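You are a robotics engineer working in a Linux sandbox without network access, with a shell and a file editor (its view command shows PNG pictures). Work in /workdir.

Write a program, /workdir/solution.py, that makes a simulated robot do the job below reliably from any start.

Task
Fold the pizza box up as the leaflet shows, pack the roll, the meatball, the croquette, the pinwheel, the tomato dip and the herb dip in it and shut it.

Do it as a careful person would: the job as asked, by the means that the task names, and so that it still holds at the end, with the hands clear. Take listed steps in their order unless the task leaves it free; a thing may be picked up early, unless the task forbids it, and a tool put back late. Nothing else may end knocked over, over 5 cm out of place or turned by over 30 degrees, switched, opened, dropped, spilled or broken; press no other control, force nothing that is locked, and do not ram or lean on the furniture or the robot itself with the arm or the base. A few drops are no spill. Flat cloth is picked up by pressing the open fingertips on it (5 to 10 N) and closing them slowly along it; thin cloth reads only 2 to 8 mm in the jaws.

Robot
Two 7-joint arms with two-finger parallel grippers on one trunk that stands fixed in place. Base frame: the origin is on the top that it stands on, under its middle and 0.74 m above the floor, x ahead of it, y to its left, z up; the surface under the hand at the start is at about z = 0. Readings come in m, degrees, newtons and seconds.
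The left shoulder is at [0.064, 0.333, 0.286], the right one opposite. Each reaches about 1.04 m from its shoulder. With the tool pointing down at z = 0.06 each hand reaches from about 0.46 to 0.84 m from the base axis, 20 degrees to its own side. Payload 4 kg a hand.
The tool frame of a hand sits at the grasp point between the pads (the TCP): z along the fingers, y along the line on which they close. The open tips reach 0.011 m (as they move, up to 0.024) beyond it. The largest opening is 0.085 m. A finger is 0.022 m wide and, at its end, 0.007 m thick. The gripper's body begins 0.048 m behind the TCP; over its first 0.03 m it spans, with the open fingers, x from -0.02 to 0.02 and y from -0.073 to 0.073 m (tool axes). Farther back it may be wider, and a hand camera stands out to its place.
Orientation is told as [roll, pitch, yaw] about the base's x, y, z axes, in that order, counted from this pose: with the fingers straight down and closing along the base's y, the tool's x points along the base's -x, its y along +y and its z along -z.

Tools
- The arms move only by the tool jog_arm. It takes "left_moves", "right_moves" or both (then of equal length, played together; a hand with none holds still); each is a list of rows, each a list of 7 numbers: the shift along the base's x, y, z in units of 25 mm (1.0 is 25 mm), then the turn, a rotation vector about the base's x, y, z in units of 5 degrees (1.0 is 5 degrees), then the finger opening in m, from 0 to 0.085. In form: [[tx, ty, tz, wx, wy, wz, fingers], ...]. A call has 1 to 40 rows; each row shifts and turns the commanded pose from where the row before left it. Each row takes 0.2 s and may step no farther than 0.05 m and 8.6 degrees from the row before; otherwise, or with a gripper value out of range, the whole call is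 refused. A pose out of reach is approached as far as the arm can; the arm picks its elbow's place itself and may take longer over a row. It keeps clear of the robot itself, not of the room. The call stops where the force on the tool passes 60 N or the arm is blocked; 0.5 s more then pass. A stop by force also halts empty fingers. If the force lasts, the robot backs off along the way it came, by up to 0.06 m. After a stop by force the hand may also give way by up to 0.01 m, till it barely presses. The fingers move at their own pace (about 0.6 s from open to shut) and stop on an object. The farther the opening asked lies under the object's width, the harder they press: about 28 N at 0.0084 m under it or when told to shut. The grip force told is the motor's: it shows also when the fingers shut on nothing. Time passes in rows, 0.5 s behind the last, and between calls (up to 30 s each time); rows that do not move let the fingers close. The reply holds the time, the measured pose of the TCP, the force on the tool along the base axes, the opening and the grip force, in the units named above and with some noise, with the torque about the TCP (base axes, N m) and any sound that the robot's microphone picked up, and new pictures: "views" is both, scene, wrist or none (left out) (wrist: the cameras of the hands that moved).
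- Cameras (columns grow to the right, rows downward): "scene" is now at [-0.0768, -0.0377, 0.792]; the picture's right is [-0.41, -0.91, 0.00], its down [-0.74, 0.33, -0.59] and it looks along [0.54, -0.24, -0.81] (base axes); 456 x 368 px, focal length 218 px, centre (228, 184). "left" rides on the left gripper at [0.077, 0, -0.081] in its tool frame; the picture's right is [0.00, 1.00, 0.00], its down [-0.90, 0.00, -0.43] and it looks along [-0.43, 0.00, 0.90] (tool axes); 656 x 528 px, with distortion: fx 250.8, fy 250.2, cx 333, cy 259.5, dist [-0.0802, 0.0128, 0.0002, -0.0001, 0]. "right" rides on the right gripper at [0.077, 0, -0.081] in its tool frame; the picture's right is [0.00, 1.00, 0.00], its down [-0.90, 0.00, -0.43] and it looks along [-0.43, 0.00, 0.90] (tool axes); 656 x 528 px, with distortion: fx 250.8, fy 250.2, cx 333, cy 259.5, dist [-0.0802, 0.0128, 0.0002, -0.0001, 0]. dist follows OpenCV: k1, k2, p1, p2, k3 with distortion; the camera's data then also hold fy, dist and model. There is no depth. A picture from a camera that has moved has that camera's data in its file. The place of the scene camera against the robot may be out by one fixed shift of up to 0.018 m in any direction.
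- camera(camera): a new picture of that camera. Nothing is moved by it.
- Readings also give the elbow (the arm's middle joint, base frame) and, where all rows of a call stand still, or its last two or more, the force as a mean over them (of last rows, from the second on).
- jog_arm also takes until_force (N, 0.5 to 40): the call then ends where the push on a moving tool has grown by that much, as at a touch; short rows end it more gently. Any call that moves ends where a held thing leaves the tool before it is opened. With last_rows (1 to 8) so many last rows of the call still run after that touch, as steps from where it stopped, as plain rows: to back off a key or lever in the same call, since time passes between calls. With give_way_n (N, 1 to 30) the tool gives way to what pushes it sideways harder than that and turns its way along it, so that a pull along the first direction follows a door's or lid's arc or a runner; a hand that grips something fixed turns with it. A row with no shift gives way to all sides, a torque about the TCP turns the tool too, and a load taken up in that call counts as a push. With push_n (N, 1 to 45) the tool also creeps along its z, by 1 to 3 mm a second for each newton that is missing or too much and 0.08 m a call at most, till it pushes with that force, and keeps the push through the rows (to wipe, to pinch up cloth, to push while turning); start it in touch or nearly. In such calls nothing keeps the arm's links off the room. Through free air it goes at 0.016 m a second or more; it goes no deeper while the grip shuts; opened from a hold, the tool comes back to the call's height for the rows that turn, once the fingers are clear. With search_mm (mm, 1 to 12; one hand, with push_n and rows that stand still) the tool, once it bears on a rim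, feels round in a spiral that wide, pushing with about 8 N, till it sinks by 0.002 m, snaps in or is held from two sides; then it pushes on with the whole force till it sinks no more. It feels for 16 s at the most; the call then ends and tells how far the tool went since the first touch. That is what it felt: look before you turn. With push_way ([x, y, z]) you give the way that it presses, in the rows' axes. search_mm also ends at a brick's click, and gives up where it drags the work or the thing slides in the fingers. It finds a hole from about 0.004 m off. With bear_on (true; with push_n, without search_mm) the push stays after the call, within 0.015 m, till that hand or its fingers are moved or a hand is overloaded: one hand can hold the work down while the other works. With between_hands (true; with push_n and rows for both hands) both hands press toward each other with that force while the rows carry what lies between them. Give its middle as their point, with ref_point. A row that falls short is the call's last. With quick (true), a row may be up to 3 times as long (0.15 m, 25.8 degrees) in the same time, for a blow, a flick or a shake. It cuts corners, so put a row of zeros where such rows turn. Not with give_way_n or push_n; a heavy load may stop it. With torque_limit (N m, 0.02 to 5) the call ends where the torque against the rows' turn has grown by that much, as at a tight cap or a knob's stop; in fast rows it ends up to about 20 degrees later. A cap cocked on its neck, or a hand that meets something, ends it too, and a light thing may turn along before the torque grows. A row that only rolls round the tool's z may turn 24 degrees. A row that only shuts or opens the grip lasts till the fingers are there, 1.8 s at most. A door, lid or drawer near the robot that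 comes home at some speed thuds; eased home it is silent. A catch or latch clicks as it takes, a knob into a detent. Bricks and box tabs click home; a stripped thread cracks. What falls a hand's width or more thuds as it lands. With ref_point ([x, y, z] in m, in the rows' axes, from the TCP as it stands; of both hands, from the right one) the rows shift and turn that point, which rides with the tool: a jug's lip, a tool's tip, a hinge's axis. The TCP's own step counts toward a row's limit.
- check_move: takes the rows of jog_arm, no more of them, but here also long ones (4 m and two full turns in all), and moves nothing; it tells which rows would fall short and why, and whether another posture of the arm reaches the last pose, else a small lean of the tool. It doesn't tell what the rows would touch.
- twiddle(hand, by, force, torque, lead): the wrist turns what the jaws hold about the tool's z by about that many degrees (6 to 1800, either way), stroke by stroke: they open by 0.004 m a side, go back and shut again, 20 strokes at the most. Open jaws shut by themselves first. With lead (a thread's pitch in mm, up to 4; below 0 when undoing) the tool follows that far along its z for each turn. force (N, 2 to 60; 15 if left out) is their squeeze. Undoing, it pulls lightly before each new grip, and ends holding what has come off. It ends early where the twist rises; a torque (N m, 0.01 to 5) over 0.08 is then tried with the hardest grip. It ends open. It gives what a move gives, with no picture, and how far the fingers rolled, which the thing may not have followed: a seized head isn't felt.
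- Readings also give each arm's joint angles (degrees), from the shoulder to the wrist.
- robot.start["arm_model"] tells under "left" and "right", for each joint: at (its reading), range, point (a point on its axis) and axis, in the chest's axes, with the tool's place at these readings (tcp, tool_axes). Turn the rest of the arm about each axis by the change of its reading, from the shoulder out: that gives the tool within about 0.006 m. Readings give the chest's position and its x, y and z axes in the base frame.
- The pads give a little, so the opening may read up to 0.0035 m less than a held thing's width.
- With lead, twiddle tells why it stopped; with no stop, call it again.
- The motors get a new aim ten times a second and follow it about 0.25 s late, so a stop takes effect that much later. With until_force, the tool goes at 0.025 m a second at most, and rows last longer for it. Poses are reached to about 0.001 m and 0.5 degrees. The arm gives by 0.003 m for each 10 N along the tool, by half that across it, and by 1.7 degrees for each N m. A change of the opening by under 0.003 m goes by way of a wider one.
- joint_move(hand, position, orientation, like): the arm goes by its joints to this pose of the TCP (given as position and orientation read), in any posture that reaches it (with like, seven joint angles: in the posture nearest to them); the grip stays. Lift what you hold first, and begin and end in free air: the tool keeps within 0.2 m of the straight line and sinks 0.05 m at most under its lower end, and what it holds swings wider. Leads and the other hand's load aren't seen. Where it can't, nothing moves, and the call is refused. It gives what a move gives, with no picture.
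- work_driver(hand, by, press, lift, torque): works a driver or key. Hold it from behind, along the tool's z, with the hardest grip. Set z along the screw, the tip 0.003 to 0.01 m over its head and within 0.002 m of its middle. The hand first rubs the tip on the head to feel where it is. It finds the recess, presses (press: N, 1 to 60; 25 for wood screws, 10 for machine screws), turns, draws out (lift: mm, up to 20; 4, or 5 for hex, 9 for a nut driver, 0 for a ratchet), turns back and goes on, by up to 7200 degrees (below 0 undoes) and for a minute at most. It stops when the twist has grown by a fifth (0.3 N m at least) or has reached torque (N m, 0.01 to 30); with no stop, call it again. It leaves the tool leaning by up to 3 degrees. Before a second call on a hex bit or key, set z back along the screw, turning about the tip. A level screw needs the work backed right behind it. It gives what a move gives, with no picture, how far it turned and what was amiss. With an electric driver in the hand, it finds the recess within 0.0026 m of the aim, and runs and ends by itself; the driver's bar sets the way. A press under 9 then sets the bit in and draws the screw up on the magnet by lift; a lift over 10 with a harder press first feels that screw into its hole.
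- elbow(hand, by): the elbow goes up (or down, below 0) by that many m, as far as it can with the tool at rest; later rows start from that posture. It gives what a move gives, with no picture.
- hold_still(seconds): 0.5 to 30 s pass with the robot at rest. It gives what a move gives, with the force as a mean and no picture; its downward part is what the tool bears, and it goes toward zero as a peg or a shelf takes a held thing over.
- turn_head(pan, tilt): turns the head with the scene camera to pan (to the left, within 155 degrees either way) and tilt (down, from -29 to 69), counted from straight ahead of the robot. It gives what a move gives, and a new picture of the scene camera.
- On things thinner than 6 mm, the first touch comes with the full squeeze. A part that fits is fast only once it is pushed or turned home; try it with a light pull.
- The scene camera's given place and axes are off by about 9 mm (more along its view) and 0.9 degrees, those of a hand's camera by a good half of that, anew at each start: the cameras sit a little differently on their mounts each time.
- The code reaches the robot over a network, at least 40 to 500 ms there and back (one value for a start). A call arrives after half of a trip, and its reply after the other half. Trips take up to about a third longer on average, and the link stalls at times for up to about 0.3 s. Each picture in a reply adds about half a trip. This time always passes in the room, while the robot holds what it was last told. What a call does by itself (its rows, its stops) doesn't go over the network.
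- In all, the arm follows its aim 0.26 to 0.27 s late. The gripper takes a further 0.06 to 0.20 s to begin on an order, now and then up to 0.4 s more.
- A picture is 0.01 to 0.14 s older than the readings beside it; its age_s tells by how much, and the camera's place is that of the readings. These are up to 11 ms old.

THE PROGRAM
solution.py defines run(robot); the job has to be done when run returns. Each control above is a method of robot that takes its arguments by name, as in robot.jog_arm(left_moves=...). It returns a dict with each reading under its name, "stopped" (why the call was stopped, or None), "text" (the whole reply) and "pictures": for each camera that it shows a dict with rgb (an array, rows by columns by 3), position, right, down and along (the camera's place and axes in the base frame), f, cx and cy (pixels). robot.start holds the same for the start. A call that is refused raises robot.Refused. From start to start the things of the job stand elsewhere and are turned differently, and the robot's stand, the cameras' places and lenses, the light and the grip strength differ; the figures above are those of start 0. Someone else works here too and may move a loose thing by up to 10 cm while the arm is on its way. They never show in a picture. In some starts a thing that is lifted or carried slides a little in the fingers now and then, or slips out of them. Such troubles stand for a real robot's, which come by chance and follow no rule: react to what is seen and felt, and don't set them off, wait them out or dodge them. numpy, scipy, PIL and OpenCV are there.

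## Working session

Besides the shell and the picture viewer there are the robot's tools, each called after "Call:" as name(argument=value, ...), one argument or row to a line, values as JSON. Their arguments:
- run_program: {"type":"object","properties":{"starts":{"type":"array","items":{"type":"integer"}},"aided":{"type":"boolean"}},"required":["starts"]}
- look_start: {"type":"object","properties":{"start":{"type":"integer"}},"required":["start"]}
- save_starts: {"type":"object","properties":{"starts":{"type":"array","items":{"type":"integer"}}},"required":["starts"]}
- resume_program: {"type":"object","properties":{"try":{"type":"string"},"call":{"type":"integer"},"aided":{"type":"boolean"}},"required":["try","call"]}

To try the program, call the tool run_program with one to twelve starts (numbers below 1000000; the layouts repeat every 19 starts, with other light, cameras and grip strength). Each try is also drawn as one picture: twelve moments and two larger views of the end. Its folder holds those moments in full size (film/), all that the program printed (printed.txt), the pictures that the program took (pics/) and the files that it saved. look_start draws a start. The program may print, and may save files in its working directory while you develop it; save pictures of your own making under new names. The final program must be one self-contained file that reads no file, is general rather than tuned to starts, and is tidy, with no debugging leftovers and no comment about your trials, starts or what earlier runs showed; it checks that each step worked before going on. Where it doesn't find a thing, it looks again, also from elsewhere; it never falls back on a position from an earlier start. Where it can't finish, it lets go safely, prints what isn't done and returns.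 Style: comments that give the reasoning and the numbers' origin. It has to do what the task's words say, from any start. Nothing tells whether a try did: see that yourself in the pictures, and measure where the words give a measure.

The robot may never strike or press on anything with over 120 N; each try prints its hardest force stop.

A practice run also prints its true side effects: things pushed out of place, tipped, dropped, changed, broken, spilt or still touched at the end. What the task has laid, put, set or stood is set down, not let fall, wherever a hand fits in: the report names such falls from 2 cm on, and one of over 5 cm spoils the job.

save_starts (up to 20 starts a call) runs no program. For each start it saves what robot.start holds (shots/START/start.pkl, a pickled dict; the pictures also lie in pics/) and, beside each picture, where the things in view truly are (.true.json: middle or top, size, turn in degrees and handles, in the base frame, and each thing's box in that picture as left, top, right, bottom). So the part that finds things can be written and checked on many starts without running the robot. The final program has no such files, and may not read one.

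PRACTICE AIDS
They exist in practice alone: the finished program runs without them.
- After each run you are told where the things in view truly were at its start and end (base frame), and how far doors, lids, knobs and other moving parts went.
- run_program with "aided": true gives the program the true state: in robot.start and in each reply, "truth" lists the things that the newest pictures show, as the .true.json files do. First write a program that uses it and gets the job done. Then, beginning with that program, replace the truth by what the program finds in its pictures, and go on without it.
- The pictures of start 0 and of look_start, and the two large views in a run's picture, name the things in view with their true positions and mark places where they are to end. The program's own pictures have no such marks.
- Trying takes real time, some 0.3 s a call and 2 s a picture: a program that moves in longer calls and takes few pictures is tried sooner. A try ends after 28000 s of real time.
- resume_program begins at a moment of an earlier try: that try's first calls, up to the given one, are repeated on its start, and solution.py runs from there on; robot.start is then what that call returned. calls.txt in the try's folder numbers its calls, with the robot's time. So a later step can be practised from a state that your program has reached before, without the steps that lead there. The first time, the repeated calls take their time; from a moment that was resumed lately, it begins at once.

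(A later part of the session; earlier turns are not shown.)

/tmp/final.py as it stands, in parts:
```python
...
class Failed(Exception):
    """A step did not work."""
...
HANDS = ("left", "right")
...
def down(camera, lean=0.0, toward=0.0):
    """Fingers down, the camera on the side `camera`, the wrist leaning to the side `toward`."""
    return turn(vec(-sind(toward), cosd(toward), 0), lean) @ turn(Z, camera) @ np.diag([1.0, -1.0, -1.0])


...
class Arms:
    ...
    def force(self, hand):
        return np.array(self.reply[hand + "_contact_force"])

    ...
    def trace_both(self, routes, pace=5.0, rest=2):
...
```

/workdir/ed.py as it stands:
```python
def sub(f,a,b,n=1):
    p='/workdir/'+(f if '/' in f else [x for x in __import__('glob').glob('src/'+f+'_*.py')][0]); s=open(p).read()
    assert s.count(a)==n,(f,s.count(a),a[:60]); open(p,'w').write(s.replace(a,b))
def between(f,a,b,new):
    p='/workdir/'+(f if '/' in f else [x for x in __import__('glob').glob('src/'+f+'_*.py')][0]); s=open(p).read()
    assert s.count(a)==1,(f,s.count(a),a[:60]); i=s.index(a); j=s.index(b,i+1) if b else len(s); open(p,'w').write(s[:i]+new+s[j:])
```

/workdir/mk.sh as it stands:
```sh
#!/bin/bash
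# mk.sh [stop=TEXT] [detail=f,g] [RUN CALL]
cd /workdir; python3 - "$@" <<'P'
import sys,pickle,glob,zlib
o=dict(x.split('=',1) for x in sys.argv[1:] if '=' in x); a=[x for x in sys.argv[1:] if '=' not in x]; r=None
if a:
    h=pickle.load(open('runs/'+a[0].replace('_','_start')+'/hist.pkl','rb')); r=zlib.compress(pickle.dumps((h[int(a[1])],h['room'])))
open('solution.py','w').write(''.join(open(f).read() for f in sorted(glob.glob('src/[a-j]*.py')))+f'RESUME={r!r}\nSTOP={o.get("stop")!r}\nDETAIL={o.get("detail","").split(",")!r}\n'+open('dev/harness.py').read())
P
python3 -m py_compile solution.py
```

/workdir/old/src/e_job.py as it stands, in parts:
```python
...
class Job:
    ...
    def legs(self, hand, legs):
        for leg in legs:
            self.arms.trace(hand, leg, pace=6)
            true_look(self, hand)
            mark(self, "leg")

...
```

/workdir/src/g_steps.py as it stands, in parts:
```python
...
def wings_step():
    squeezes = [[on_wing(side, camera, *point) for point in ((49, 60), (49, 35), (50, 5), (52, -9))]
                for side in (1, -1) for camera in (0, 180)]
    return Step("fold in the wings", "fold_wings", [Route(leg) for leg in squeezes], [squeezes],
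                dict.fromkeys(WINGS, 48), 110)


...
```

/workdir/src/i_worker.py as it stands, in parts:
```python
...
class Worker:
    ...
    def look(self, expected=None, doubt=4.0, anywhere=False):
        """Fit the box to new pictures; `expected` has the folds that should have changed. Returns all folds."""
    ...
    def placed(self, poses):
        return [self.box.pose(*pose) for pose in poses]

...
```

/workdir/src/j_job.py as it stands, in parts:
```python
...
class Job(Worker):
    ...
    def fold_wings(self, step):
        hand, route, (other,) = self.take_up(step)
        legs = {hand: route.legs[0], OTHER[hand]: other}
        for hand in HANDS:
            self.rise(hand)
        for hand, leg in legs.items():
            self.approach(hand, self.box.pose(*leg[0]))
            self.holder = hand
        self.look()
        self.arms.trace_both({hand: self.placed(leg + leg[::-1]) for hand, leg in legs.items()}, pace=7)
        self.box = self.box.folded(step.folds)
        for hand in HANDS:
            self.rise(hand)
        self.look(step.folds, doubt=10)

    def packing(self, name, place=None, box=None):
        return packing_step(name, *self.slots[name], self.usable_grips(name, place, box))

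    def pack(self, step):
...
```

```bash
cd /workdir && cat src/d_sight.py
```

```text
# ---------------------------------------------------------------- seeing the box

RIGID = dict.fromkeys(CREASES, .05)
# The near edge of the shut fingertips, (8.5, 0, 24.2) in the tool's axes, in the axes of the hand's camera.
FINGERTIPS = vec(0, 16.6, 124)


def brownness(rgb):
    """About 0 on grey and 0.3 to 0.6 on card, in light and shade alike."""
    return (rgb[..., 0] - rgb[..., 2]) / (rgb[..., 0] + rgb[..., 2] + 12)


def hue(rgb):
    """0 is red, 60 yellow and 120 green; card has about 37."""
    red, green, blue = np.moveaxis(rgb, -1, 0)
    return np.degrees(np.arctan2(np.sqrt(3) * (green - blue), 2 * red - green - blue))


def cardness(rgb):
    return np.clip((brownness(rgb) - .12) / .1, 0, 1) * (np.abs(hue(rgb) - 37) < 18)


class Grid:
    """Square cells on the table; the first index runs along x, the second along y."""

    def __init__(self, low, high, cell):
        self.low, self.cell = vec(*low[:2]), cell
        self.axes = [np.arange(a, b, cell, dtype=np.float32) for a, b in zip(low[:2], high[:2])]
        self.shape = tuple(map(len, self.axes))

    def points(self, z=0.0):
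        return np.stack(np.broadcast_arrays(self.axes[0][:, None], self.axes[1], np.float32(z)), -1)

    def index(self, points):
        return (np.asarray(points)[..., :2] - self.low) / self.cell

    def paint(self, polygons):
        mask = np.zeros(self.shape, np.uint8)
        for polygon in polygons:
            cv2.fillPoly(mask, [np.round(self.index(polygon)[:, ::-1]).astype(np.int32)], 1)
        return mask


class Mount:
    """How far a camera sits from where it is said to be: a shift and a turn in its own axes, with their covariance."""

    def __init__(self, name):
        self.error = np.zeros(6)
        self.covariance = np.diag(vec(12, 12, 18, .9, .9, .9) if name == "scene" else vec(3.5, 3.5, 9, .5, .5, .5)) ** 2
        # What is left of the error after calibration.
        self.play = np.diag(np.repeat((1.5, .2) if name == "scene" else (.3, .1), 3)) ** 2


class View:
    """A picture with its camera."""

    def __init__(self, picture, mount, robot_balls):
        self.mount, self.robot_balls = mount, robot_balls
        self.given_place = np.array(picture["position"]) * 1000
        self.given_axes = np.array([picture[axis] for axis in ("right", "down", "along")], float).T
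        self.focal = vec(picture["f"], picture.get("fy") or picture["f"])
        self.centre = vec(picture["cx"], picture["cy"])
        self.dist = np.zeros(5) if picture.get("dist") is None else np.array(picture["dist"], float)
        self.rgb = cv2.GaussianBlur(np.ascontiguousarray(picture["rgb"], np.uint8), (0, 0), .7)

        # Table, walls and floor are grey, so the palest pixels tell the colour cast.
        coarse = self.rgb[::4, ::4].astype(float)
        lit = coarse[(coarse.min(-1) > 45) & (coarse.max(-1) < 250)]
        pale = lit[lit.min(-1) > .68 * lit.max(-1)]
        self.gain = np.median(pale[:, 1:2] / pale, 0).astype(np.float32) if len(pale) > 200 else np.ones(3, np.float32)
        self.mask_robot()

    def mask_robot(self):
        """Note for every fourth pixel whether the robot itself is out of the way."""
        shape = self.rgb[::4, ::4].shape[:2]
        pixels = np.indices(shape)[::-1].reshape(2, -1).T * 4.0
        flat = cv2.undistortPoints(((pixels - self.centre) / self.focal)[:, None], np.eye(3), self.dist)[:, 0]
        self.rays = unit(np.c_[flat, np.ones(len(flat))])
        rays = self.rays @ self.axes.T
        clear = np.ones(len(rays), bool)
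        for offset, radius in zip(self.robot_balls[:, :3] - self.place, self.robot_balls[:, 3]):
            if norm(offset) > radius + 25:
                clear &= rays @ offset < np.sqrt(offset @ offset - radius ** 2)
        self.clear = clear.reshape(shape).astype(np.float32)

    @property
    def place(self):
        return self.given_place + self.given_axes @ self.mount.error[:3]

    @property
    def axes(self):
        return self.given_axes @ turn(self.mount.error[3:])

    def pixels(self, points):
        local = (points - self.place) @ self.axes
        x, y = np.moveaxis(np.clip(local[..., :2] / np.maximum(local[..., 2:], 1e-3), -4, 4), -1, 0)
        k1, k2, p1, p2, k3 = self.dist
        r2 = x * x + y * y
        scale = np.where(r2 < 6, 1 + r2 * (k1 + r2 * (k2 + r2 * k3)), 1)
        return np.stack([x * scale + 2 * p1 * x * y + p2 * (r2 + 2 * x * x),
                         y * scale + 2 * p2 * x * y + p1 * (r2 + 2 * y * y)], -1) * self.focal + self.centre

    def colours(self, pixels):
        """Colours without the cast at an array (rows, columns, 2) of pixels, and which of them are in clear view."""
        pixels = pixels.astype(np.float32)
        rgb = cv2.remap(self.rgb, pixels, None, cv2.INTER_LINEAR) * self.gain
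        return rgb, cv2.remap(self.clear, pixels / 4, None, cv2.INTER_LINEAR) > .99

    def misfit(self, box):
        """For every fourth pixel in clear view, how far it fails to show card just where the model has it."""
        clear = self.clear.ravel() > 0
        rays, seen = self.rays[clear] @ self.axes.T, cardness(self.rgb[::4, ::4] * self.gain).ravel()[clear]
        return np.where(np.isfinite(box.first_hit(self.place, rays)), 1 - seen, seen * ~box.mirrored(self.place, rays))

    def shadow(self, points):
        """Where the lines of sight through these points meet the table."""
        rays = points - self.place
        return self.place + rays * self.place[2] / np.maximum(-rays[..., 2:], 1)


def sight_fingertips(views):
    """Correct a hand camera's mount by where its pictures show the shut fingertips.

    Things far away cannot tell a shift of the camera from a turn, but together with this near mark they can.
    """
    view, mount = views[0], views[0].mount
    column, row = (view.centre + view.focal * FINGERTIPS[:2] / FINGERTIPS[2]).astype(int) - (110, 70)
    # The background changes from view to view, and the fingers stay.
    shade = np.median([np.log(v.rgb[row:row + 190, column:column + 220].mean(-1) + 20) for v in views], 0)
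    # Their picture: grey pads 23 px wide with a dark seam, and 12 px lower the black fingers, 57 px wide.
    shape = np.ones((45, 71), np.float32)
    shape[10:, 24:47] = .4
    shape[22:, 7:24] = shape[22:, 47:64] = shape[10:, 34:37] = 0
    matches = []
    # The camera may sit up to 40 nearer or farther than it is said to.
    for scale in np.geomspace(.75, 1.5, 25):
        scaled = cv2.resize(shape, None, fx=scale, fy=scale, interpolation=cv2.INTER_AREA)
        _, score, _, corner = cv2.minMaxLoc(cv2.matchTemplate(shade.astype(np.float32), scaled, cv2.TM_CCOEFF_NORMED))
        matches.append((score, scale, *np.round(corner + scale * vec(35, 10)).astype(int)))
    _, scale, x, y = max(matches)
    seam = ndimage.gaussian_filter1d(shade[y + 3:y + 14].mean(0), 1.2, order=2)[x - 4:x + 5]
    fall = -np.gradient(shade[:, x - 5:x + 6].mean(1))[y - 4:y + 5]
    finer = [np.average(np.arange(-4, 5), weights=np.maximum(f - .6 * f.max(), 1e-9)) for f in (seam, fall)]
    seen = (vec(column + x, row + y) + finer - view.centre) / view.focal
    across = np.c_[np.eye(3, 2), np.r_[-seen, 1]]
    slopes = np.c_[across, np.radians(np.cross(FINGERTIPS, across))]
    noise = np.diag(vec(.15, .3, 4)) ** 2
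    gain = mount.covariance @ slopes.T @ np.linalg.inv(slopes @ mount.covariance @ slopes.T + noise)
    mount.error = gain @ (across @ FINGERTIPS - FINGERTIPS * Z / scale)
    mount.covariance = mount.covariance - gain @ slopes @ mount.covariance


def contour(box, view):
    """The points of the box's rims that show as edges in a view.

    Returns them, the directions across the edges, whether there is no card behind them, and how far each
    moves across its edge with the box's x, y and yaw, with each fold and with the camera's six errors.
    """
    R, shift = box.placements()
    middle = dot(R[RIM_PANEL], RIM[:, None]) + shift[RIM_PANEL]
    outward, face = dot(R[RIM_PANEL], RIM_NORMAL[:, None]), R[RIM_PANEL, :, 2]
    sight = middle - view.place
    # Of a rim's two corners, the one between a face in view and a face turned away is the edge.
    face = face * -np.sign(dot(outward, sight) * dot(face, sight))[:, None]
    points = middle + CARD / 2 * face
    across = unit(np.cross(np.cross(outward, face), sight))
    across *= np.sign(dot(across, outward + face))[:, None]

    # How far behind each point the line of sight just beside it first meets card.
    near, far = [points + beside * across - view.place for beside in (1.5, 5)]
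    mirrored = box.mirrored(view.place, near) | box.mirrored(view.place, far)
    near, far = [(box.first_hit(view.place, rays) - 1) * norm(rays) for rays in (near, far)]
    keep = ((near > 8) & (far > 0) & (np.isinf(near) == np.isinf(far)) & view.colours(view.pixels(points)[None])[1][0]
            & ~(mirrored & (points[:, 2] < 6)))
    points, across, panel = points[keep], across[keep], RIM_PANEL[keep]
    hinges = dot(R[1:], np.array([(*PANELS[name].hinge, CARD / 2) for name in CREASES])[:, None]) + shift[1:]
    bearings = np.array([PANELS[name].outward for name in CREASES])
    axes = dot(R[1:], np.c_[sind(bearings), -cosd(bearings), 0 * bearings][:, None])
    slopes = np.c_[across[:, :2], np.radians(np.cross(points - box.origin, across)[:, 2]),
                   np.radians(dot(np.cross(points[:, None] - hinges, across[:, None]), axes)) * MOVED_BY[panel],
                   -across @ view.axes, -np.radians(np.cross(points - view.place, across) @ view.axes)]
    return points, across, (np.isinf(far) & ~mirrored)[keep], slopes


def edge_offsets(view, points, across, outline, doubt):
    """How far across from each point the picture shows an edge, how plain it is (0 to 1) and a pixel's size there."""
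    at = view.pixels(points)
    per_mm = view.pixels(points + across) - at
    pixel = 1 / norm(per_mm)
    reach = 2.5 * doubt + 3 * pixel
    shares = np.linspace(-1, 1, 41)
    half = np.maximum(1.2 * pixel, reach / 30)
    (inner, inner_clear), (outer, outer_clear), (beyond, _) = [
        view.colours(at[:, None] + (reach[:, None] * shares + side * half[:, None])[..., None] * per_mm[:, None])
        for side in (-1, 1, 3)]
    contrast = norm(inner - outer) / (norm(inner).mean(1, keepdims=True) + 30)
    # On the outline card gives way to grey; where card lies over card only the brightness changes.
    greying = np.clip((brownness(inner) - brownness(outer)) / .12, 0, 1) * (1 - .8 * cardness(beyond))
    strength = (contrast * np.where(outline[:, None], greying, 1) * np.clip(brownness(inner) / .15, 0, 1)
                * inner_clear * outer_clear)
    best = np.argmax(strength * np.exp(-1.5 * shares ** 2), 1)
    rows = np.arange(len(points))
    peak = strength[rows, best]
    weights = np.maximum(strength - .6 * peak[:, None], 0) * (np.abs(shares - shares[best, None]) * reach[:, None]
                                                             < 2 * half[:, None])
    return (weights @ shares) / (weights.sum(1) + 1e-9) * reach, np.clip((peak - .04) / .08, 0, 1), pixel


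def fit_box(box, views, doubt, fold_doubts, calibrate=False):
    """Move and fold the model until its edges lie on those in the pictures.

    The doubts say how far the place and each fold may be out. With `calibrate` the cameras keep their
    corrections. Returns the box and the share of its outline that was met.
    """
    mounts = list(dict.fromkeys(view.mount for view in views))
    prior = np.hstack([box.origin[:2], box.yaw, [box.folds[name] for name in CREASES]] + [m.error for m in mounts])
    covariance = block_diag(np.diag(vec(doubt, doubt, doubt / 2.5, *(fold_doubts[name] for name in CREASES))) ** 2,
                            *(mount.covariance if calibrate else mount.play for mount in mounts))
    known, state, count = np.linalg.inv(covariance), prior.copy(), 3 + len(CREASES)
    parts = {mount: slice(count + 6 * k, count + 6 * k + 6) for k, mount in enumerate(mounts)}
    for narrowing in (1, 1, .6, .35, .2, .1, .05, .05):
        measured = []
        for view in views:
            points, across, outline, slopes = contour(box, view)
            if not len(points):
                continue
            rows = np.c_[slopes[:, :count], np.zeros((len(points), 6 * len(mounts)))]
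            rows[:, parts[view.mount]] = slopes[:, count:]
            wide = np.sqrt(dot(rows @ covariance, rows)) * narrowing
            offsets, plain, pixel = edge_offsets(view, points, across, outline, wide)
            noise = np.hypot(.5, .5 * pixel)
            # Neighbouring points share their errors, so each counts as a fraction of a measurement.
            measured.append((rows, offsets, plain * np.where(outline, .25, .08) / noise ** 2, 1.5 * noise + .5 * wide,
                             outline))
        if not measured:
            raise Failed("no camera sees the box")
        rows, offsets, weights, scales, outline = map(np.concatenate, zip(*measured))
        step = np.zeros(len(state))
        for _ in range(6):
            trust = weights / (1 + ((offsets - rows @ step) / scales) ** 2) ** 1.5
            information = rows.T @ (rows * trust[:, None]) + known
            step = np.linalg.solve(information, rows.T @ (trust * offsets) + known @ (prior - state))
        state += step
        box = Box(state[:2], state[2], dict(zip(CREASES, state[3:count])))
        for mount, part in parts.items():
            mount.error = state[part].copy()
    for mount, part in parts.items():
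        if calibrate:
            mount.covariance = np.linalg.inv(information)[part, part]
        else:
            mount.error = prior[part]
    met = (np.abs(offsets - rows @ step) < 2 * scales) & (weights > 0) & outline
    return box, met.sum() / (outline.sum() + 5)


def search_box(box, views, most_turn=180):
    """The box, folded as it is, wherever it stands: its outline is slid and turned over the brown in the pictures."""
    table, patch = Grid((-350, -900), (900, 900), 8), Grid((-400, -400), (401, 401), 8)
    browns, found = [], []
    for view in views:
        rgb, clear = view.colours(view.pixels(table.points()))
        browns.append(((2 * cardness(rgb) - 1) * clear).astype(np.float32))
    for yaw in box.yaw + np.arange(-most_turn, most_turn, 5):
        score = 0
        outlines = Box(box.origin, yaw, box.folds).outlines()
        for view, brown in zip(views, browns):
            shape = patch.paint([view.shadow(outline) - box.origin for outline in outlines])
            score = score + cv2.filter2D(brown, -1, shape.astype(np.float32), borderType=cv2.BORDER_CONSTANT)
        found.append((score.max(), Box(table.points().reshape(-1, 3)[np.argmax(score)], yaw, box.folds)))
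    # The outline is nearly the same end for end, so the edges decide among the best of each quarter turn.
    guesses = []
    for _, guess in sorted(found, key=lambda entry: -entry[0]):
        if all(abs(wrap(guess.yaw - other.yaw)) > 70 for other in guesses):
            guesses.append(guess)
    return max((fit_box(guess, views, 10, RIGID) for guess in guesses), key=lambda fit: fit[1])[0]


def recognise(before, expected, fixed, views, doubt):
    """The box in new pictures, given how it was, the folds that should have changed since and those that can't."""
    before = before.folded(fixed)
    guess = before.folded({**expected, **fixed})
    loose = {name: 15 if name in expected else .6 * doubt
             for name in CREASES if guess.folds[name] and name not in fixed}
    box, met = fit_box(guess, views, 2.5, {**RIGID, **loose})
    # The box may have moved farther, or the card may not have folded. Wrong edges can pass for right ones,
    # so another fit has to explain plainly more of the pictures' area.
    halfway = guess.folded({name: (guess.folds[name] + before.folds[name]) / 2 for name in CREASES})
    for start in [guess] + [halfway, before] * bool(expected) + ([search_box(guess, views, 60)] if met < .7 else []):
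        other, other_met = fit_box(start, views, doubt + 5, {**RIGID, **loose})
        gain = np.concatenate([view.misfit(box) - view.misfit(other) for view in views])
        if gain.sum() > 20 + .4 * np.abs(gain).sum() - 500 * (other_met - met):
            box, met = other, other_met
    return Box(box.origin, box.yaw, {**fixed, **{name: box.folds[name] for name in loose}})
```

```bash
cd /workdir && sed -n '75,270p' src/g_steps.py
```

```text
def holds(spots, *states):
    """Ways to hold the card down at these spots that keep clear of its raised panels in all these states."""
    card = np.vstack([BLANK.folded(folds).balls(8) for folds in states])
    poses = [hold(u, v, CARD, *way) for u, v in spots
             for way in itertools.product((12, 25, 36), range(0, 360, 30), (0, 180))]
    return [[pose] for pose, gap in zip(poses, gaps(hand_balls(stack(poses)), card)) if gap > 4]


def prising(name, length, angle, places, beyond=()):
    """Routes that get under a panel's edge and push it up to that angle; `beyond` adds points (out, z)."""
    rising = [((length - 4) * cosd(a) + 1.5 * sind(a), max(2, length * sind(a) - 10.5))
              for a in np.linspace(18, angle, angle // 9)]
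    return [Route([pusher(BLANK.crease(name, along), camera, *point) for point in [(length + 7, 3), *rising, *beyond]],
                  crease=BLANK.crease(name, along), camera=camera) for along in places for camera in (0, 180)]


def side_step(hand):
    name = hand + " side"
    # The ears meet the table as the side comes over, and stay splayed.
    folds = {name: 89, hand + " front ear": -30, hand + " back ear": -30}
    return Step("fold up the " + name, "fold_side", prising(name, 39.5, 90, [0], [(-20, 27), (-27, 20), (-30, 11.5)]),
                [holds([(u * SIDE[hand], 0) for u in (0, 30, 55)], dict.fromkeys(SIDES, 90))], folds, subject=name)


def ear_step(name):
    side, end = -SIDE[name.split()[0]], np.sign(PANELS[name].outward)
    hinge = vec(96.5 * side, PANELS[name].hinge[1], 7)

    def stroke(camera, angles):
        """The fingers touch the ear 33 from its crease; shut, they measure 22 by 23.

        Halfway they rise, which lifts the ear over the slot in the floor where it would catch.
        """
        return [Pose(hinge + 33 * vec(-side * sind(a), end * cosd(a), 0) + np.interp(a, (65, 125, 160), (0, 18, 0)) * Z
                     + (11 * abs(sind(a)) + 11.5 * abs(cosd(a)) + 1.5) * vec(side * cosd(a), end * sind(a), 0),
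                     down(camera), 0.0) for a in angles]

    routes = [Route(stroke(camera, np.linspace(-55, 175, 24)), stroke(camera, np.linspace(175, 70, 10)))
              for camera in range(0, 360, 90)]
    spots = [(-40 * side, 20), (-40 * side, -20), (0, -25 * end)]
    return Step("fold in the " + name, "fold_ear", routes, [holds(spots, WALLS_UP, dict.fromkeys(SIDES, 90))],
                {name: 89, PANELS[name].parent: 82}, subject=name)


def straighten_step(hand):
    name = hand + " side"
    routes = [Route([pusher(BLANK.crease(name, along), camera, out, 22) for out in (24, -2, 15)])
              for along in (-30, 30) for camera in (0, 180)]
    spots = [(40 * SIDE[hand], 20), (40 * SIDE[hand], -20), (0, 25), (0, -25)]
    return Step("straighten the " + name, "straighten", routes, [holds(spots, WALLS_UP)], {name: 89}, subject=name)


def front_steps():
    frame = BLANK.crease("front wall")
    helps = [holds([(0, 10), (0, 35), (-40, 25), (40, 25)], WALLS_UP)]
    # Pushing the inner wall's edge only curls it. So it is prised up, and a leaning finger reaches under it.
    lift = [(88, 5, 30), (64, 5, 30)] + [(62 * cosd(a) + 1.5 * sind(a), 1.5 + 58 * sind(a), min(30, (90 - a) / 2))
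                                         for a in range(10, 91, 10)]
    routes = [Route([pusher(frame, camera, 92, 0), pusher(frame, camera, 55, 50)],
                    [hook(frame, across, *point, 50) for point in lift], crease=frame.child((21.3, 0)), camera=camera)
              for camera in (0, 180) for across in (90, 270)]
    raising = Step("raise the front wall", "raise_front", routes, helps,
                   {"front wall": 28, "wall top": 20, "inner wall": 2}, 100)

    # Shut fingers roll the inner wall over the ears and down inside. Then the jaws take both walls and squeeze them
    # together at their feet; squeezed higher up, the inner wall would ride up out of reach of the slots.
    roll = [(88, 25), (60, 35), (40, 57), (7, 61), (-10, 59), (-22, 50), (-30, 41), (-37, 31), (-35, 22), (-28, 14),
            (-22, 11), (-34, 22), (-30, 66), (-3, 95)]
    pinch = [(50, 90, 30, 70), (50, 25, 30, 70), (25, 27, 30, 70), (2, 37, 30, 70), (2, 37, 30, 36), (2, 32, 15, 33),
             (2, 27, 5, 30), (2, 20, 0, 24), (2, 12, 0, 24)]
    routes = [Route([hook(frame, camera, *point, 0, 0) for point in roll],
                    [hook(frame, camera, *point) for point in pinch], crease=frame, camera=camera)
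              for camera in (90, 270)]
    return [[raising], [Step("roll the front wall over and lock it", "lock_front", routes, helps, FRONT_LOCKED, 100)]]


def loosening_steps():
    """Once the lid is in the air nothing backs its creases, so they are started while it still lies on the table."""
    steps = [Step("start the crease of the " + name, "loosen", prising(name, 32, 66, [-15, 15]),
                  [holds([(u * SIDE[hand], 198) for u in (0, 45)], WALLS_UP)], {name: 25}, subject=name)
             for hand, name in zip(HANDS, WINGS)]
    return steps + [Step("start the crease of the flap", "loosen", prising("flap", 32, 66, [0]),
                         [holds([(0, 150), (0, 180)], WALLS_UP)], {"flap": 31}, subject="flap")]


def on_lid(slope, reach, depth=0.0):
    """The point (v, z) that lies `reach` along the lid and `depth` outside it, when the lid rises at that slope."""
    wall = min(slope - 8, 90)
    return vec(74.7 + 40 * cosd(wall) + reach * cosd(slope) + depth * sind(slope),
               1.5 + 40 * sind(wall) + reach * sind(slope) - depth * cosd(slope))


def lid_steps():
    frame = BLANK.crease("back wall")
    # The holding hand leans out over the front wall, away from where the lid swings.
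    helps = [[[hold(u, -27, CARD, *way)] for u in (-35, 0, 35)
              for way in itertools.product((30, 37), (245, 270, 295), (0, 180))]]

    def grip(camera, slope, pull, bearing, w=0, back=0, out=19):
        """A grip on the flap, whose crease is 183 from the back wall's. The pull keeps the lid's crease straight."""
        return frame.pose(vec((183 + pull) * cosd(slope) + out * cosd(bearing) + back, 0,
                              1.5 + (183 + pull) * sind(slope) + out * sind(bearing)), down(camera, 90 - bearing), w)

    take = [(0, 0, 55, 36, 8, 45), (0, 0, 55, 36, 6), (0, 0, 55, 36, 0, 20)]
    swing = [(0, 0, 55), (3, 6, 55), (10, 8, 55), (20, 8, 60), (30, 8, 68), (40, 6, 76), (55, 4, 88), (72, 3, 100),
             (90, 3, 114), (75, 2, 120), (60, 2, 126), (45, 2, 130), (32, 2, 132), (45, 2, 115), (47, 2, 100)]
    routes = [Route(*([grip(camera, *point) for point in leg] for leg in (take, swing))) for camera in (90, 270)]
    back_wall = Step("raise the back wall", "raise_back", routes, helps, {"back wall": 39, "lid": 1, "flap": 51})

    def jaw(camera, slope, short, w):
        """The outer pad behind the lid, `short` of its far end."""
        wall = min(slope, 90)
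        return hook(frame, camera, 40 * cosd(wall) + (143 - short) * cosd(slope) + 1.5 * sind(slope),
                    1.5 + 40 * sind(wall) + (143 - short) * sind(slope) - 1.5 * cosd(slope), 35, w)

    # One pad tips the lid forward till the flap lies against the other, and the jaws then fold it flat.
    tip_over = [(30, 6, 85), (45, 8, 85), (60, 12, 85), (75, 20, 85), (92, 30, 85), (105, 38, 85), (120, 45, 85)]
    squeeze = [(120, 63.5, 85), (115, 61, 76), (105, 48.5, 56), (88, 38, 34), (70, 28, 18), (57, 26, 2)]
    routes = [Route([hook(frame, camera, 180, 140, 35, 85), hook(frame, camera, 178, 90, 35, 85)]
                    + [jaw(camera, *point) for point in tip_over], [jaw(camera, *point) for point in squeeze])
              for camera in (90, 270)]
    return [[back_wall], [Step("fold the flap", "fold_flap", routes, helps, {"back wall": 43, "lid": 10, "flap": 96})]]


def on_wing(side, camera, slope, out, reach=100, deep=30):
    """Shut fingers beside the raised lid. They overlap its crease, so they fold the wing no farther than square."""
    v, z = on_lid(slope, reach)
    return pusher(BLANK.child((93.5 * side, v), 90 - 90 * side), camera, out - deep * sind(8), z - deep, 8)


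def on_corner(side, camera, slope, reach, out, drop=0):
    """Open fingers, one behind the lid and one beside a wing.

    That one reaches 28 past the lid. It meets the wing's edge, since on its slanting face it would wedge the box away.
    """
    v, z = on_lid(slope, reach, 1.5)
    tilt = turn(vec(0, cosd(38), -sind(38)), 19 * side)
    across = tilt @ X * side * OPEN
    tip = vec(side * (93.5 + out) - across[0], v, z - drop) + across / 2 + tilt @ Y * 11
    return Pose(tip, tilt @ down(camera), OPEN)


def wings_step():
    squeezes = [[on_wing(side, camera, *point) for point in ((49, 60), (49, 35), (50, 5), (52, -9))]
                for side in (1, -1) for camera in (0, 180)]
    return Step("fold in the wings", "fold_wings", [Route(leg) for leg in squeezes], [squeezes],
                dict.fromkeys(WINGS, 48), 110)


def closing_steps():
    # The wings spring out past the walls, so both hands keep them pressed in while the lid comes down.
    over = [(38, 150, 28, 10), (45, 143, 28, 16), (60, 143, 28, 18), (75, 143, 28, 20), (90, 120, 28), (105, 114, 28),
            (120, 108, 28), (130, 106, 28)]
    # They grip the wings well under the lid, so they move back along it or they would drag the box forward.
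    clamp = [(130, 106, 28), (130, 106, 13), (130, 106, 0), (138, 105, 0), (145, 104, 0), (151, 103, 0), (157, 102, 0),
             (162, 101, 1), (162, 101, 9)]
    routes = [Route([on_corner(side, camera, *point) for point in over],
                    [on_corner(side, camera, *point) for point in clamp])
              for side in (1, -1) for camera in (90, 270)]
    # The other hand first bears on the front wall, and then swings out from under the lid about its wrist.
    front_holds = [[hold(u, v + 11 * cosd(lean), z, lean - less, 270)
                    for v, z, less in ((-75, 43, 0), (-75, 51, 0), (-120, 83, 8))]
                   for u in (-30, 30) for lean in (14, 24)]
    squeezes = [[on_wing(side, camera, slope, 1.2 * out, reach, np.interp(slope, (130, 162), (32, 22)))
                 for slope, reach, out in clamp]
                for side in (1, -1) for camera in (0, 180)]
    tuck = Step("tuck in the wings", "tuck_wings", routes, [front_holds, squeezes],
                {"back wall": 90, "lid": 70, **dict.fromkeys(WINGS, 87)}, 170)
    routes = [Route([pusher(BLANK.child((0, 0), 90), camera, *on_lid(slope, 132, 1.5), 0)
                     for slope in (145, 158, 166, 170, 175, 180, 184)]) for camera in (0, 180)]
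    return [tuck, Step("press the lid shut", "shut_lid", routes, [], {"lid": 91}, 140)]


def grips(name):
    """Ways to hold a thing, in a frame at its foot: upright first, and leaning where an arm needs that."""
    kind = KINDS[name]
    # The fingertips stay over the tray's rim.
    return [hold(-6 * sind(lean), 0, 12.5 - kind.foot, lean, 0, camera, kind.width)
            for lean, camera in ((0, 0), (18, 0), (18, 180))]


def packing_step(name, spot, yaw, usable, source=None):
    """`usable` lists for each hand the grips with which it can pick the thing up."""
    routes = {hand: [Route([Frame((*spot, CARD), yaw + half).pose(*grip)], grip=grip) for grip in usable[hand]
                     for half in (0, 180)] for hand in HANDS}
    return Step("pack the " + name, "pack", routes, [], {}, 90, name, source)


def folding_steps():
    """In the leaflet's order; within a group the order is free."""
    return [[side_step(hand) for hand in HANDS], [ear_step(name) for name in EARS],
            [straighten_step(hand) for hand in HANDS], *front_steps(), loosening_steps(), *lid_steps(), [wings_step()]]
```

```bash
cd /workdir && grep -h -B1 "== fold in the wings" runs/0{59,60,62,65,67,70}_*/log.txt | grep -o "[LR]W=[0-9-]*([0-9]*)\|[LR]W=[0-9-]*" | tr '\n' ' '; echo; python3 - <<'E'
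import glob,pickle
print(sorted({round(pickle.load(open(f,'rb'))['pictures']['left']['f']) for f in glob.glob('shots/*/start.pkl')}))
E
grep -h "FAILED\|REFUSED\|EXC" runs/0{59,60,62,65,67,70}_*/log.txt | sed 's/#[0-9]* //' | cut -c1-150 | sort | uniq -c | sort -rn | head -40
```

```text
LW=43(45) RW=45(44) LW=43(44) RW=46(45) LW=44(45) RW=44(43) LW=46(45) RW=43(45) LW=44(46) RW=46(45) LW=45(44) RW=44(44) LW=65(44) RW=45(43) LW=41(44) RW=43(45) LW=46(46) RW=42(43) LW=45(45) RW=47(44) LW=47(45) RW=47(45) LW=43(45) RW=50(45) LW=44(45) RW=43(44) LW=44(44) RW=47(43) LW=43(45) RW=47(46) LW=43(45) RW=48(47) LW=44(44) RW=42(44) LW=17(45) RW=45(43) LW=41(44) RW=44(43) LW=25(45) RW=39(44) LW=44(45) RW=42(45) LW=42(44) RW=45(45) LW=42(45) RW=41(45) LW=23(44) RW=47(45) LW=43(44) RW=46(45) LW=44(44) RW=47(46) LW=46(45) RW=47(44) LW=44(44) RW=45(44) LW=43(45) RW=43(46) LW=44(44) RW=42(44) LW=43(45) RW=47(45) LW=43(45) RW=46(43) LW=45(45) RW=44(44) LW=49(45) RW=47(43) LW=43(45) RW=42(45) LW=43(45) RW=45(44) LW=18(44) RW=43(43) LW=39(45) RW=46(44) LW=43(44) RW=43(45) LW=44(44) RW=43(44) LW=44(44) RW=43(43) LW=24(44) RW=44(45) 
[251]
      5 FAILED pack the pinwheel : something is in the way of the pinwheel
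      4 FAILED press the lid shut : the lid is blocked
      4 FAILED pack the croquette : something is in the way of the croquette
      4 FAILED moved : no hand can move the box
      4 FAILED cleared : the herb dip is not between the fingers
      3 REFUSED joint_move it found no way there; nothing moved
      3 FAILED tuck in the wings : the box is not where it was
      3 FAILED press the lid shut : the lid rests at only 84 degrees
      3 FAILED cleared : the fingers came down on something
      2 FAILED roll the front wall over and lock it : the inner wall did not come up against the front wall
      2 FAILED pack the tomato dip : the tomato dip is out of this hand's reach
      2 FAILED pack the tomato dip : the tomato dip is not between the fingers
      2 FAILED pack the roll : something is in the way of the roll
      2 EXC Failed('no hand can move the box') ['work:2137', 'g:2249', 'g:2248', 'move_box:1668', 'follow:1649']
      1 FAILED tuck in the wings : the right wing rests at only 55 degrees
      1 FAILED tuck in the wings : a move was stopped: stopped in row 9 (left hand): the arm was blocked (forearm on something outside); the commanded pose is
      1 FAILED tuck in the wings : a move was stopped: stopped in row 19 (right hand): the force on the tool passed its limit at 70 N (the readings are from a
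      1 FAILED tuck in the wings : a move was stopped: stopped in row 19 (right hand): the force on the tool passed its limit at 68 N (the readings are from a
      1 FAILED tuck in the wings : a move was stopped: stopped in row 19 (right hand): the force on the tool passed its limit at 64 N (the readings are from a
      1 FAILED tuck in the wings : a move was stopped: stopped in row 18 (right hand): the force on the tool passed its limit at 69 N (the readings are from a
      1 FAILED tuck in the wings : a move was stopped: stopped in row 10 (left hand): the arm was blocked (forearm on something outside); the commanded pose i
      1 FAILED straighten the left side : the left side rests at only 59 degrees
      1 FAILED straighten the left side : the left side rests at only 54 degrees
      1 FAILED straighten the left side : the left side rests at only 51 degrees
      1 FAILED straighten the left side : the left side rests at only 50 degrees
      1 FAILED spot tomato dip
      1 FAILED spot herb dip
      1 FAILED roll the front wall over and lock it : the front wall rests at only 53 degrees
      1 FAILED roll the front wall over and lock it : the front wall rests at only 51 degrees
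      1 FAILED roll the front wall over and lock it : the front wall rests at only 49 degrees
      1 FAILED roll the front wall over and lock it : the front wall rests at only 47 degrees
      1 FAILED raise the front wall : a move was stopped: a pose was out of reach
      1 FAILED pack the tomato dip : a move was stopped: stopped in row 8 (right hand): the held thing left the tool; the commanded pose is now the measured o
      1 FAILED pack the herb dip : the herb dip is out of this hand's reach
      1 FAILED pack the herb dip : the herb dip is not between the fingers
      1 FAILED moved : a move was stopped: stopped in row 2 (left hand): the force on the tool passed its limit at 66 N (the readings are from after the stop)
      1 FAILED moved : a move was stopped: stopped in row 2 (left hand): the force on the tool passed its limit at 65 N (the readings are from after the stop)
      1 FAILED moved : a move was stopped: stopped in row 2 (left hand): the force on the tool passed its limit at 64 N (the readings are from after the stop)
      1 FAILED moved : a move was stopped: stopped in row 11 (left hand): the force on the tool passed its limit at 60 N (the readings are from after the stop
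      1 FAILED fold up the left side : the left side rests at only 27 degrees
```

```bash
cd /workdir && cat > e1.py <<'E'
from ed import *
sub('j','''        self.arms.trace_both({hand: self.placed(leg + leg[::-1]) for hand, leg in legs.items()}, pace=7)
''','''        self.arms.trace_both({hand: self.placed(leg) for hand, leg in legs.items()}, pace=7)
        push = min(abs(self.arms.force(hand) @ self.box.R[:, 0]) for hand in HANDS)
        self.arms.trace_both({hand: self.placed(leg[::-1]) for hand, leg in legs.items()}, pace=7)
''')
sub('j','''        self.look(step.folds, doubt=10)
''','''        self.look(step.folds, doubt=10)
        # The cameras see a wing nearly edge-on, so its push on the fingers tells more than its angle does.
        if push < 2:
            raise Failed("a hand missed its wing")
''')
sub('g','''    # Pushing the inner wall's edge only curls it. So it is prised up, and a leaning finger reaches under it.
''','''    # Pushing the inner wall's edge only curls it. So it is prised up, and a leaning finger reaches under it.
    # Points are (out, z, lean, opening) from the front wall's crease; the flat strip ends 85 out.
''')
sub('g','''    take = [(0, 0, 55, 36, 8, 45)''','''    # The back wall is swung to 90, and on the way back the grip bends the flap to 100 against the lid.
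    take = [(0, 0, 55, 36, 8, 45)''')
sub('g','''def wings_step():
''','''def wings_step():
    """Both hands fold at once, so that their pushes cancel. The lid rests at a slope of about 50 by then."""
''')
sub('g','''    # The wings spring out past the walls, so both hands keep them pressed in while the lid comes down.
''','''    # The wings spring out past the walls, so both hands keep them pressed in while the lid comes down.
    # Points are (slope, reach, out, drop); at a slope of 180 the lid is shut.
''')
E
python3 e1.py; grep "== fold the flap" runs/070_start75/log.txt
```

```text
== fold the flap at call 579
```

```bash
cd /workdir && ./mk.sh "stop=fold in the wings" 070_75 579
```

```text
(no output)
```

Call:
resume_program(
  try="070_start75",
  call=579,
  aided=true,
)

```text
start 75: the program ran to its end; ended at 1353 s after 20 calls; force stops 0; side effects: none; picture: runs/071_start75/film.png
truly, at the start (base frame, m): pizza box middle [0.215, -0.147, 0.002], turned -71.0 degrees; roll middle [0.181, 0.205, 0.019], turned -102.0 degrees; pizza box inside top [0.217, -0.146, 0.003], turned -71.0 degrees; meatball middle [0.252, 0.197, 0.019], turned -102.0 degrees; croquette middle [0.19, 0.285, 0.017], turned -102.0 degrees; pinwheel middle [0.261, 0.276, 0.014], turned -102.0 degrees; tomato dip middle [0.295, -0.363, 0.015], turned 159.0 degrees; herb dip middle [0.192, -0.42, 0.015], turned 108.0 degrees; pizza box leaflet middle [0.467, 0.262, 0.133], turned -80.0 degrees; pizza box right lid wing middle [0.431, -0.186, 0.002], turned to 0.0 degrees (shut 90.0, open 0.0); pizza box right back ear middle [0.344, -0.225, 0.002], turned to 0.0 degrees (shut 90.0, open 0.0); pizza box lid middle [0.393, -0.085, 0.002], turned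 to 0.0 degrees (shut 90.0, open 0.0); pizza box back wall middle [0.307, -0.115, 0.002], turned to -0.0 degrees (shut 90.0, open 0.0); pizza box right side middle [0.253, -0.257, 0.002], turned to 0.0 degrees (shut 90.0, open 0.0); pizza box lid flap middle [0.476, -0.057, 0.002], turned to 0.0 degrees (shut 90.0, open 0.0); pizza box left lid wing middle [0.361, 0.017, 0.002], turned to 0.0 degrees (shut 90.0, open 0.0)
truly, at the end (base frame, m): pizza box middle [0.257, 0.015, 0.002], turned -173.0 degrees; roll middle [0.181, 0.205, 0.019], turned -102.0 degrees; pizza box inside top [0.257, 0.014, 0.003], turned -173.0 degrees; meatball middle [0.252, 0.197, 0.019], turned -102.0 degrees; croquette middle [0.19, 0.285, 0.017], turned -102.0 degrees; pinwheel middle [0.261, 0.276, 0.014], turned -102.0 degrees; tomato dip middle [0.379, -0.491, 0.015], turned -171.0 degrees; herb dip middle [0.02, -0.489, 0.015], turned 47.0 degrees; pizza box left lid wing middle [0.376, -0.119, 0.091], turned to 47.1 degrees (shut 90.0, open 0.0); pizza box right lid wing middle [0.173, -0.143, 0.091], turned to 47.6 degrees (shut 90.0, open 0.0); pizza box lid flap middle [0.279, -0.17, 0.144], turned to 99.2 degrees (shut 90.0, open 0.0); pizza box lid middle [0.275, -0.138, 0.082], turned to 9.1 degrees (shut 90.0, open 0.0); pizza box left back ear middle [0.339, -0.048, 0.022], turned to 91.3 degrees (shut 90.0, open 0.0); pizza box right back ear middle [0.192, -0.066, 0.022], turned to 91.4 degrees (shut 90.0, open 0.0); pizza box back wall middle [0.268, -0.076, 0.015], turned to 40.3 degrees (shut 90.0, open 0.0); pizza box left side middle [0.353, 0.027, 0.022], turned to 88.5 degrees (shut 90.0, open 0.0)
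truly, parts that move: pizza box right lid wing turns from 90 (shut) to 0 (open) degrees: 0 at the start, 0 to 91.3 on the way, 47.6 at the end; pizza box right back ear turns from 90 (shut) to 0 (open) degrees: 0 at the start, -71.5 to 170.9 on the way, 91.4 at the end; pizza box lid turns from 90 (shut) to 0 (open) degrees: 0 at the start, -0.2 to 10.4 on the way, 9.1 at the end; pizza box back wall turns from 90 (shut) to 0 (open) degrees: -0 at the start, -0.2 to 44.5 on the way, 40.3 at the end; pizza box right side turns from 90 (shut) to 0 (open) degrees: 0 at the start, 0 to 158.9 on the way, 89.5 at the end; pizza box lid flap turns from 90 (shut) to 0 (open) degrees: 0 at the start, 0 to 172 on the way, 99.2 at the end; pizza box left lid wing turns from 90 (shut) to 0 (open) degrees: 0 at the start, 0 to 89.7 on the way, 47.1 at the end; pizza box right front ear turns from 90 (shut) to 0 (open) degrees: 0 at the start, -71.6 to 171 on the way, 89.5 at the end
```

```bash
cd /workdir && tail -12 runs/071_start75/log.txt | cut -c1-200
```

```text
.#587 1332s approach r[-165.1  158.3  143.4] JM[ 27  30   1  94  -4  64 -17]
.#588 1334s approach r[-160.2  170.4  110. ] JM[ 25  32   1  98  -4  58 -16]
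L#591 (257,11,-173.3) met92/91 err[0.6 0.1] 0.1 FW=89 WT=85 IW=94 BW=44 L=11(10) F=94(99) LS=89(88) LFE=89 LBE=88(91) LW=28(30) RS=89(90) RFE=89 RBE=91(91) RW=30(30)
-#592 1341s fold_wings l[102.1 164.6  75.9] w0.0 F[14.5 -0.3  0.6] r[-100.5  163.9   78.3] w0.0 F[-13.5  -0.7  -0.3] 
.#593 1345s fold_wings l[159.5 170.5  71.4] w0.0 F[-0.5 -0.3  0.4] r[-159.   170.2   70.6] w0.0 F[ 0.3 -1.8 -0.5] 
.#594 1347s rise l[160.5 170.7 110.4] w0.0 F[ 0.7 -0.1  0.1] H1 
.#595 1348s rise r[-159.2  170.1   69.6] w0.0 F[ 0.3 -0.5 -0.2] 
.#596 1350s rise r[-158.3  170.5  110.8] w0.0 F[-0.3  0.1  0.6] 
L#599 (257,13,-173.2) met87/84/84/84 err[0.1 0.1] -0.1 LW=18(47) RW=46(48)
== fold in the wings at call 599
EXC SystemError('stop') ['work:2200', 'g:2312']
END 1350s cpu 15 mem 243
```

```bash
cd /workdir && cat > e1.py <<'E'
from ed import *
sub('j','''so its push on the fingers tells more than its angle does.
        if push < 2:''','''so it is judged by feel: folded square, it pushes back with about 14.
        if push < 4:''')
E
python3 e1.py; cat > fin.sh <<'E'
#!/bin/bash
cd /workdir; cat src/[a-k]*.py > solution.py; python3 -m py_compile solution.py; awk 'length>120{print FNR": "$0}' solution.py; md5sum solution.py; wc -l solution.py
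E
chmod +x fin.sh; ./fin.sh; grep -n "truth\|open(\|pickle\|print(" solution.py
```

```text
7c514f2801ed451f2a1ff0f74a789284  solution.py
2225 solution.py
2206:                print("Trying again:", failure)
2220:        print("Giving up:", failure)
2221:        print("Not done:", "; ".join(job.undone()))
2225:        print("The hands could not be drawn back:", failure)
```

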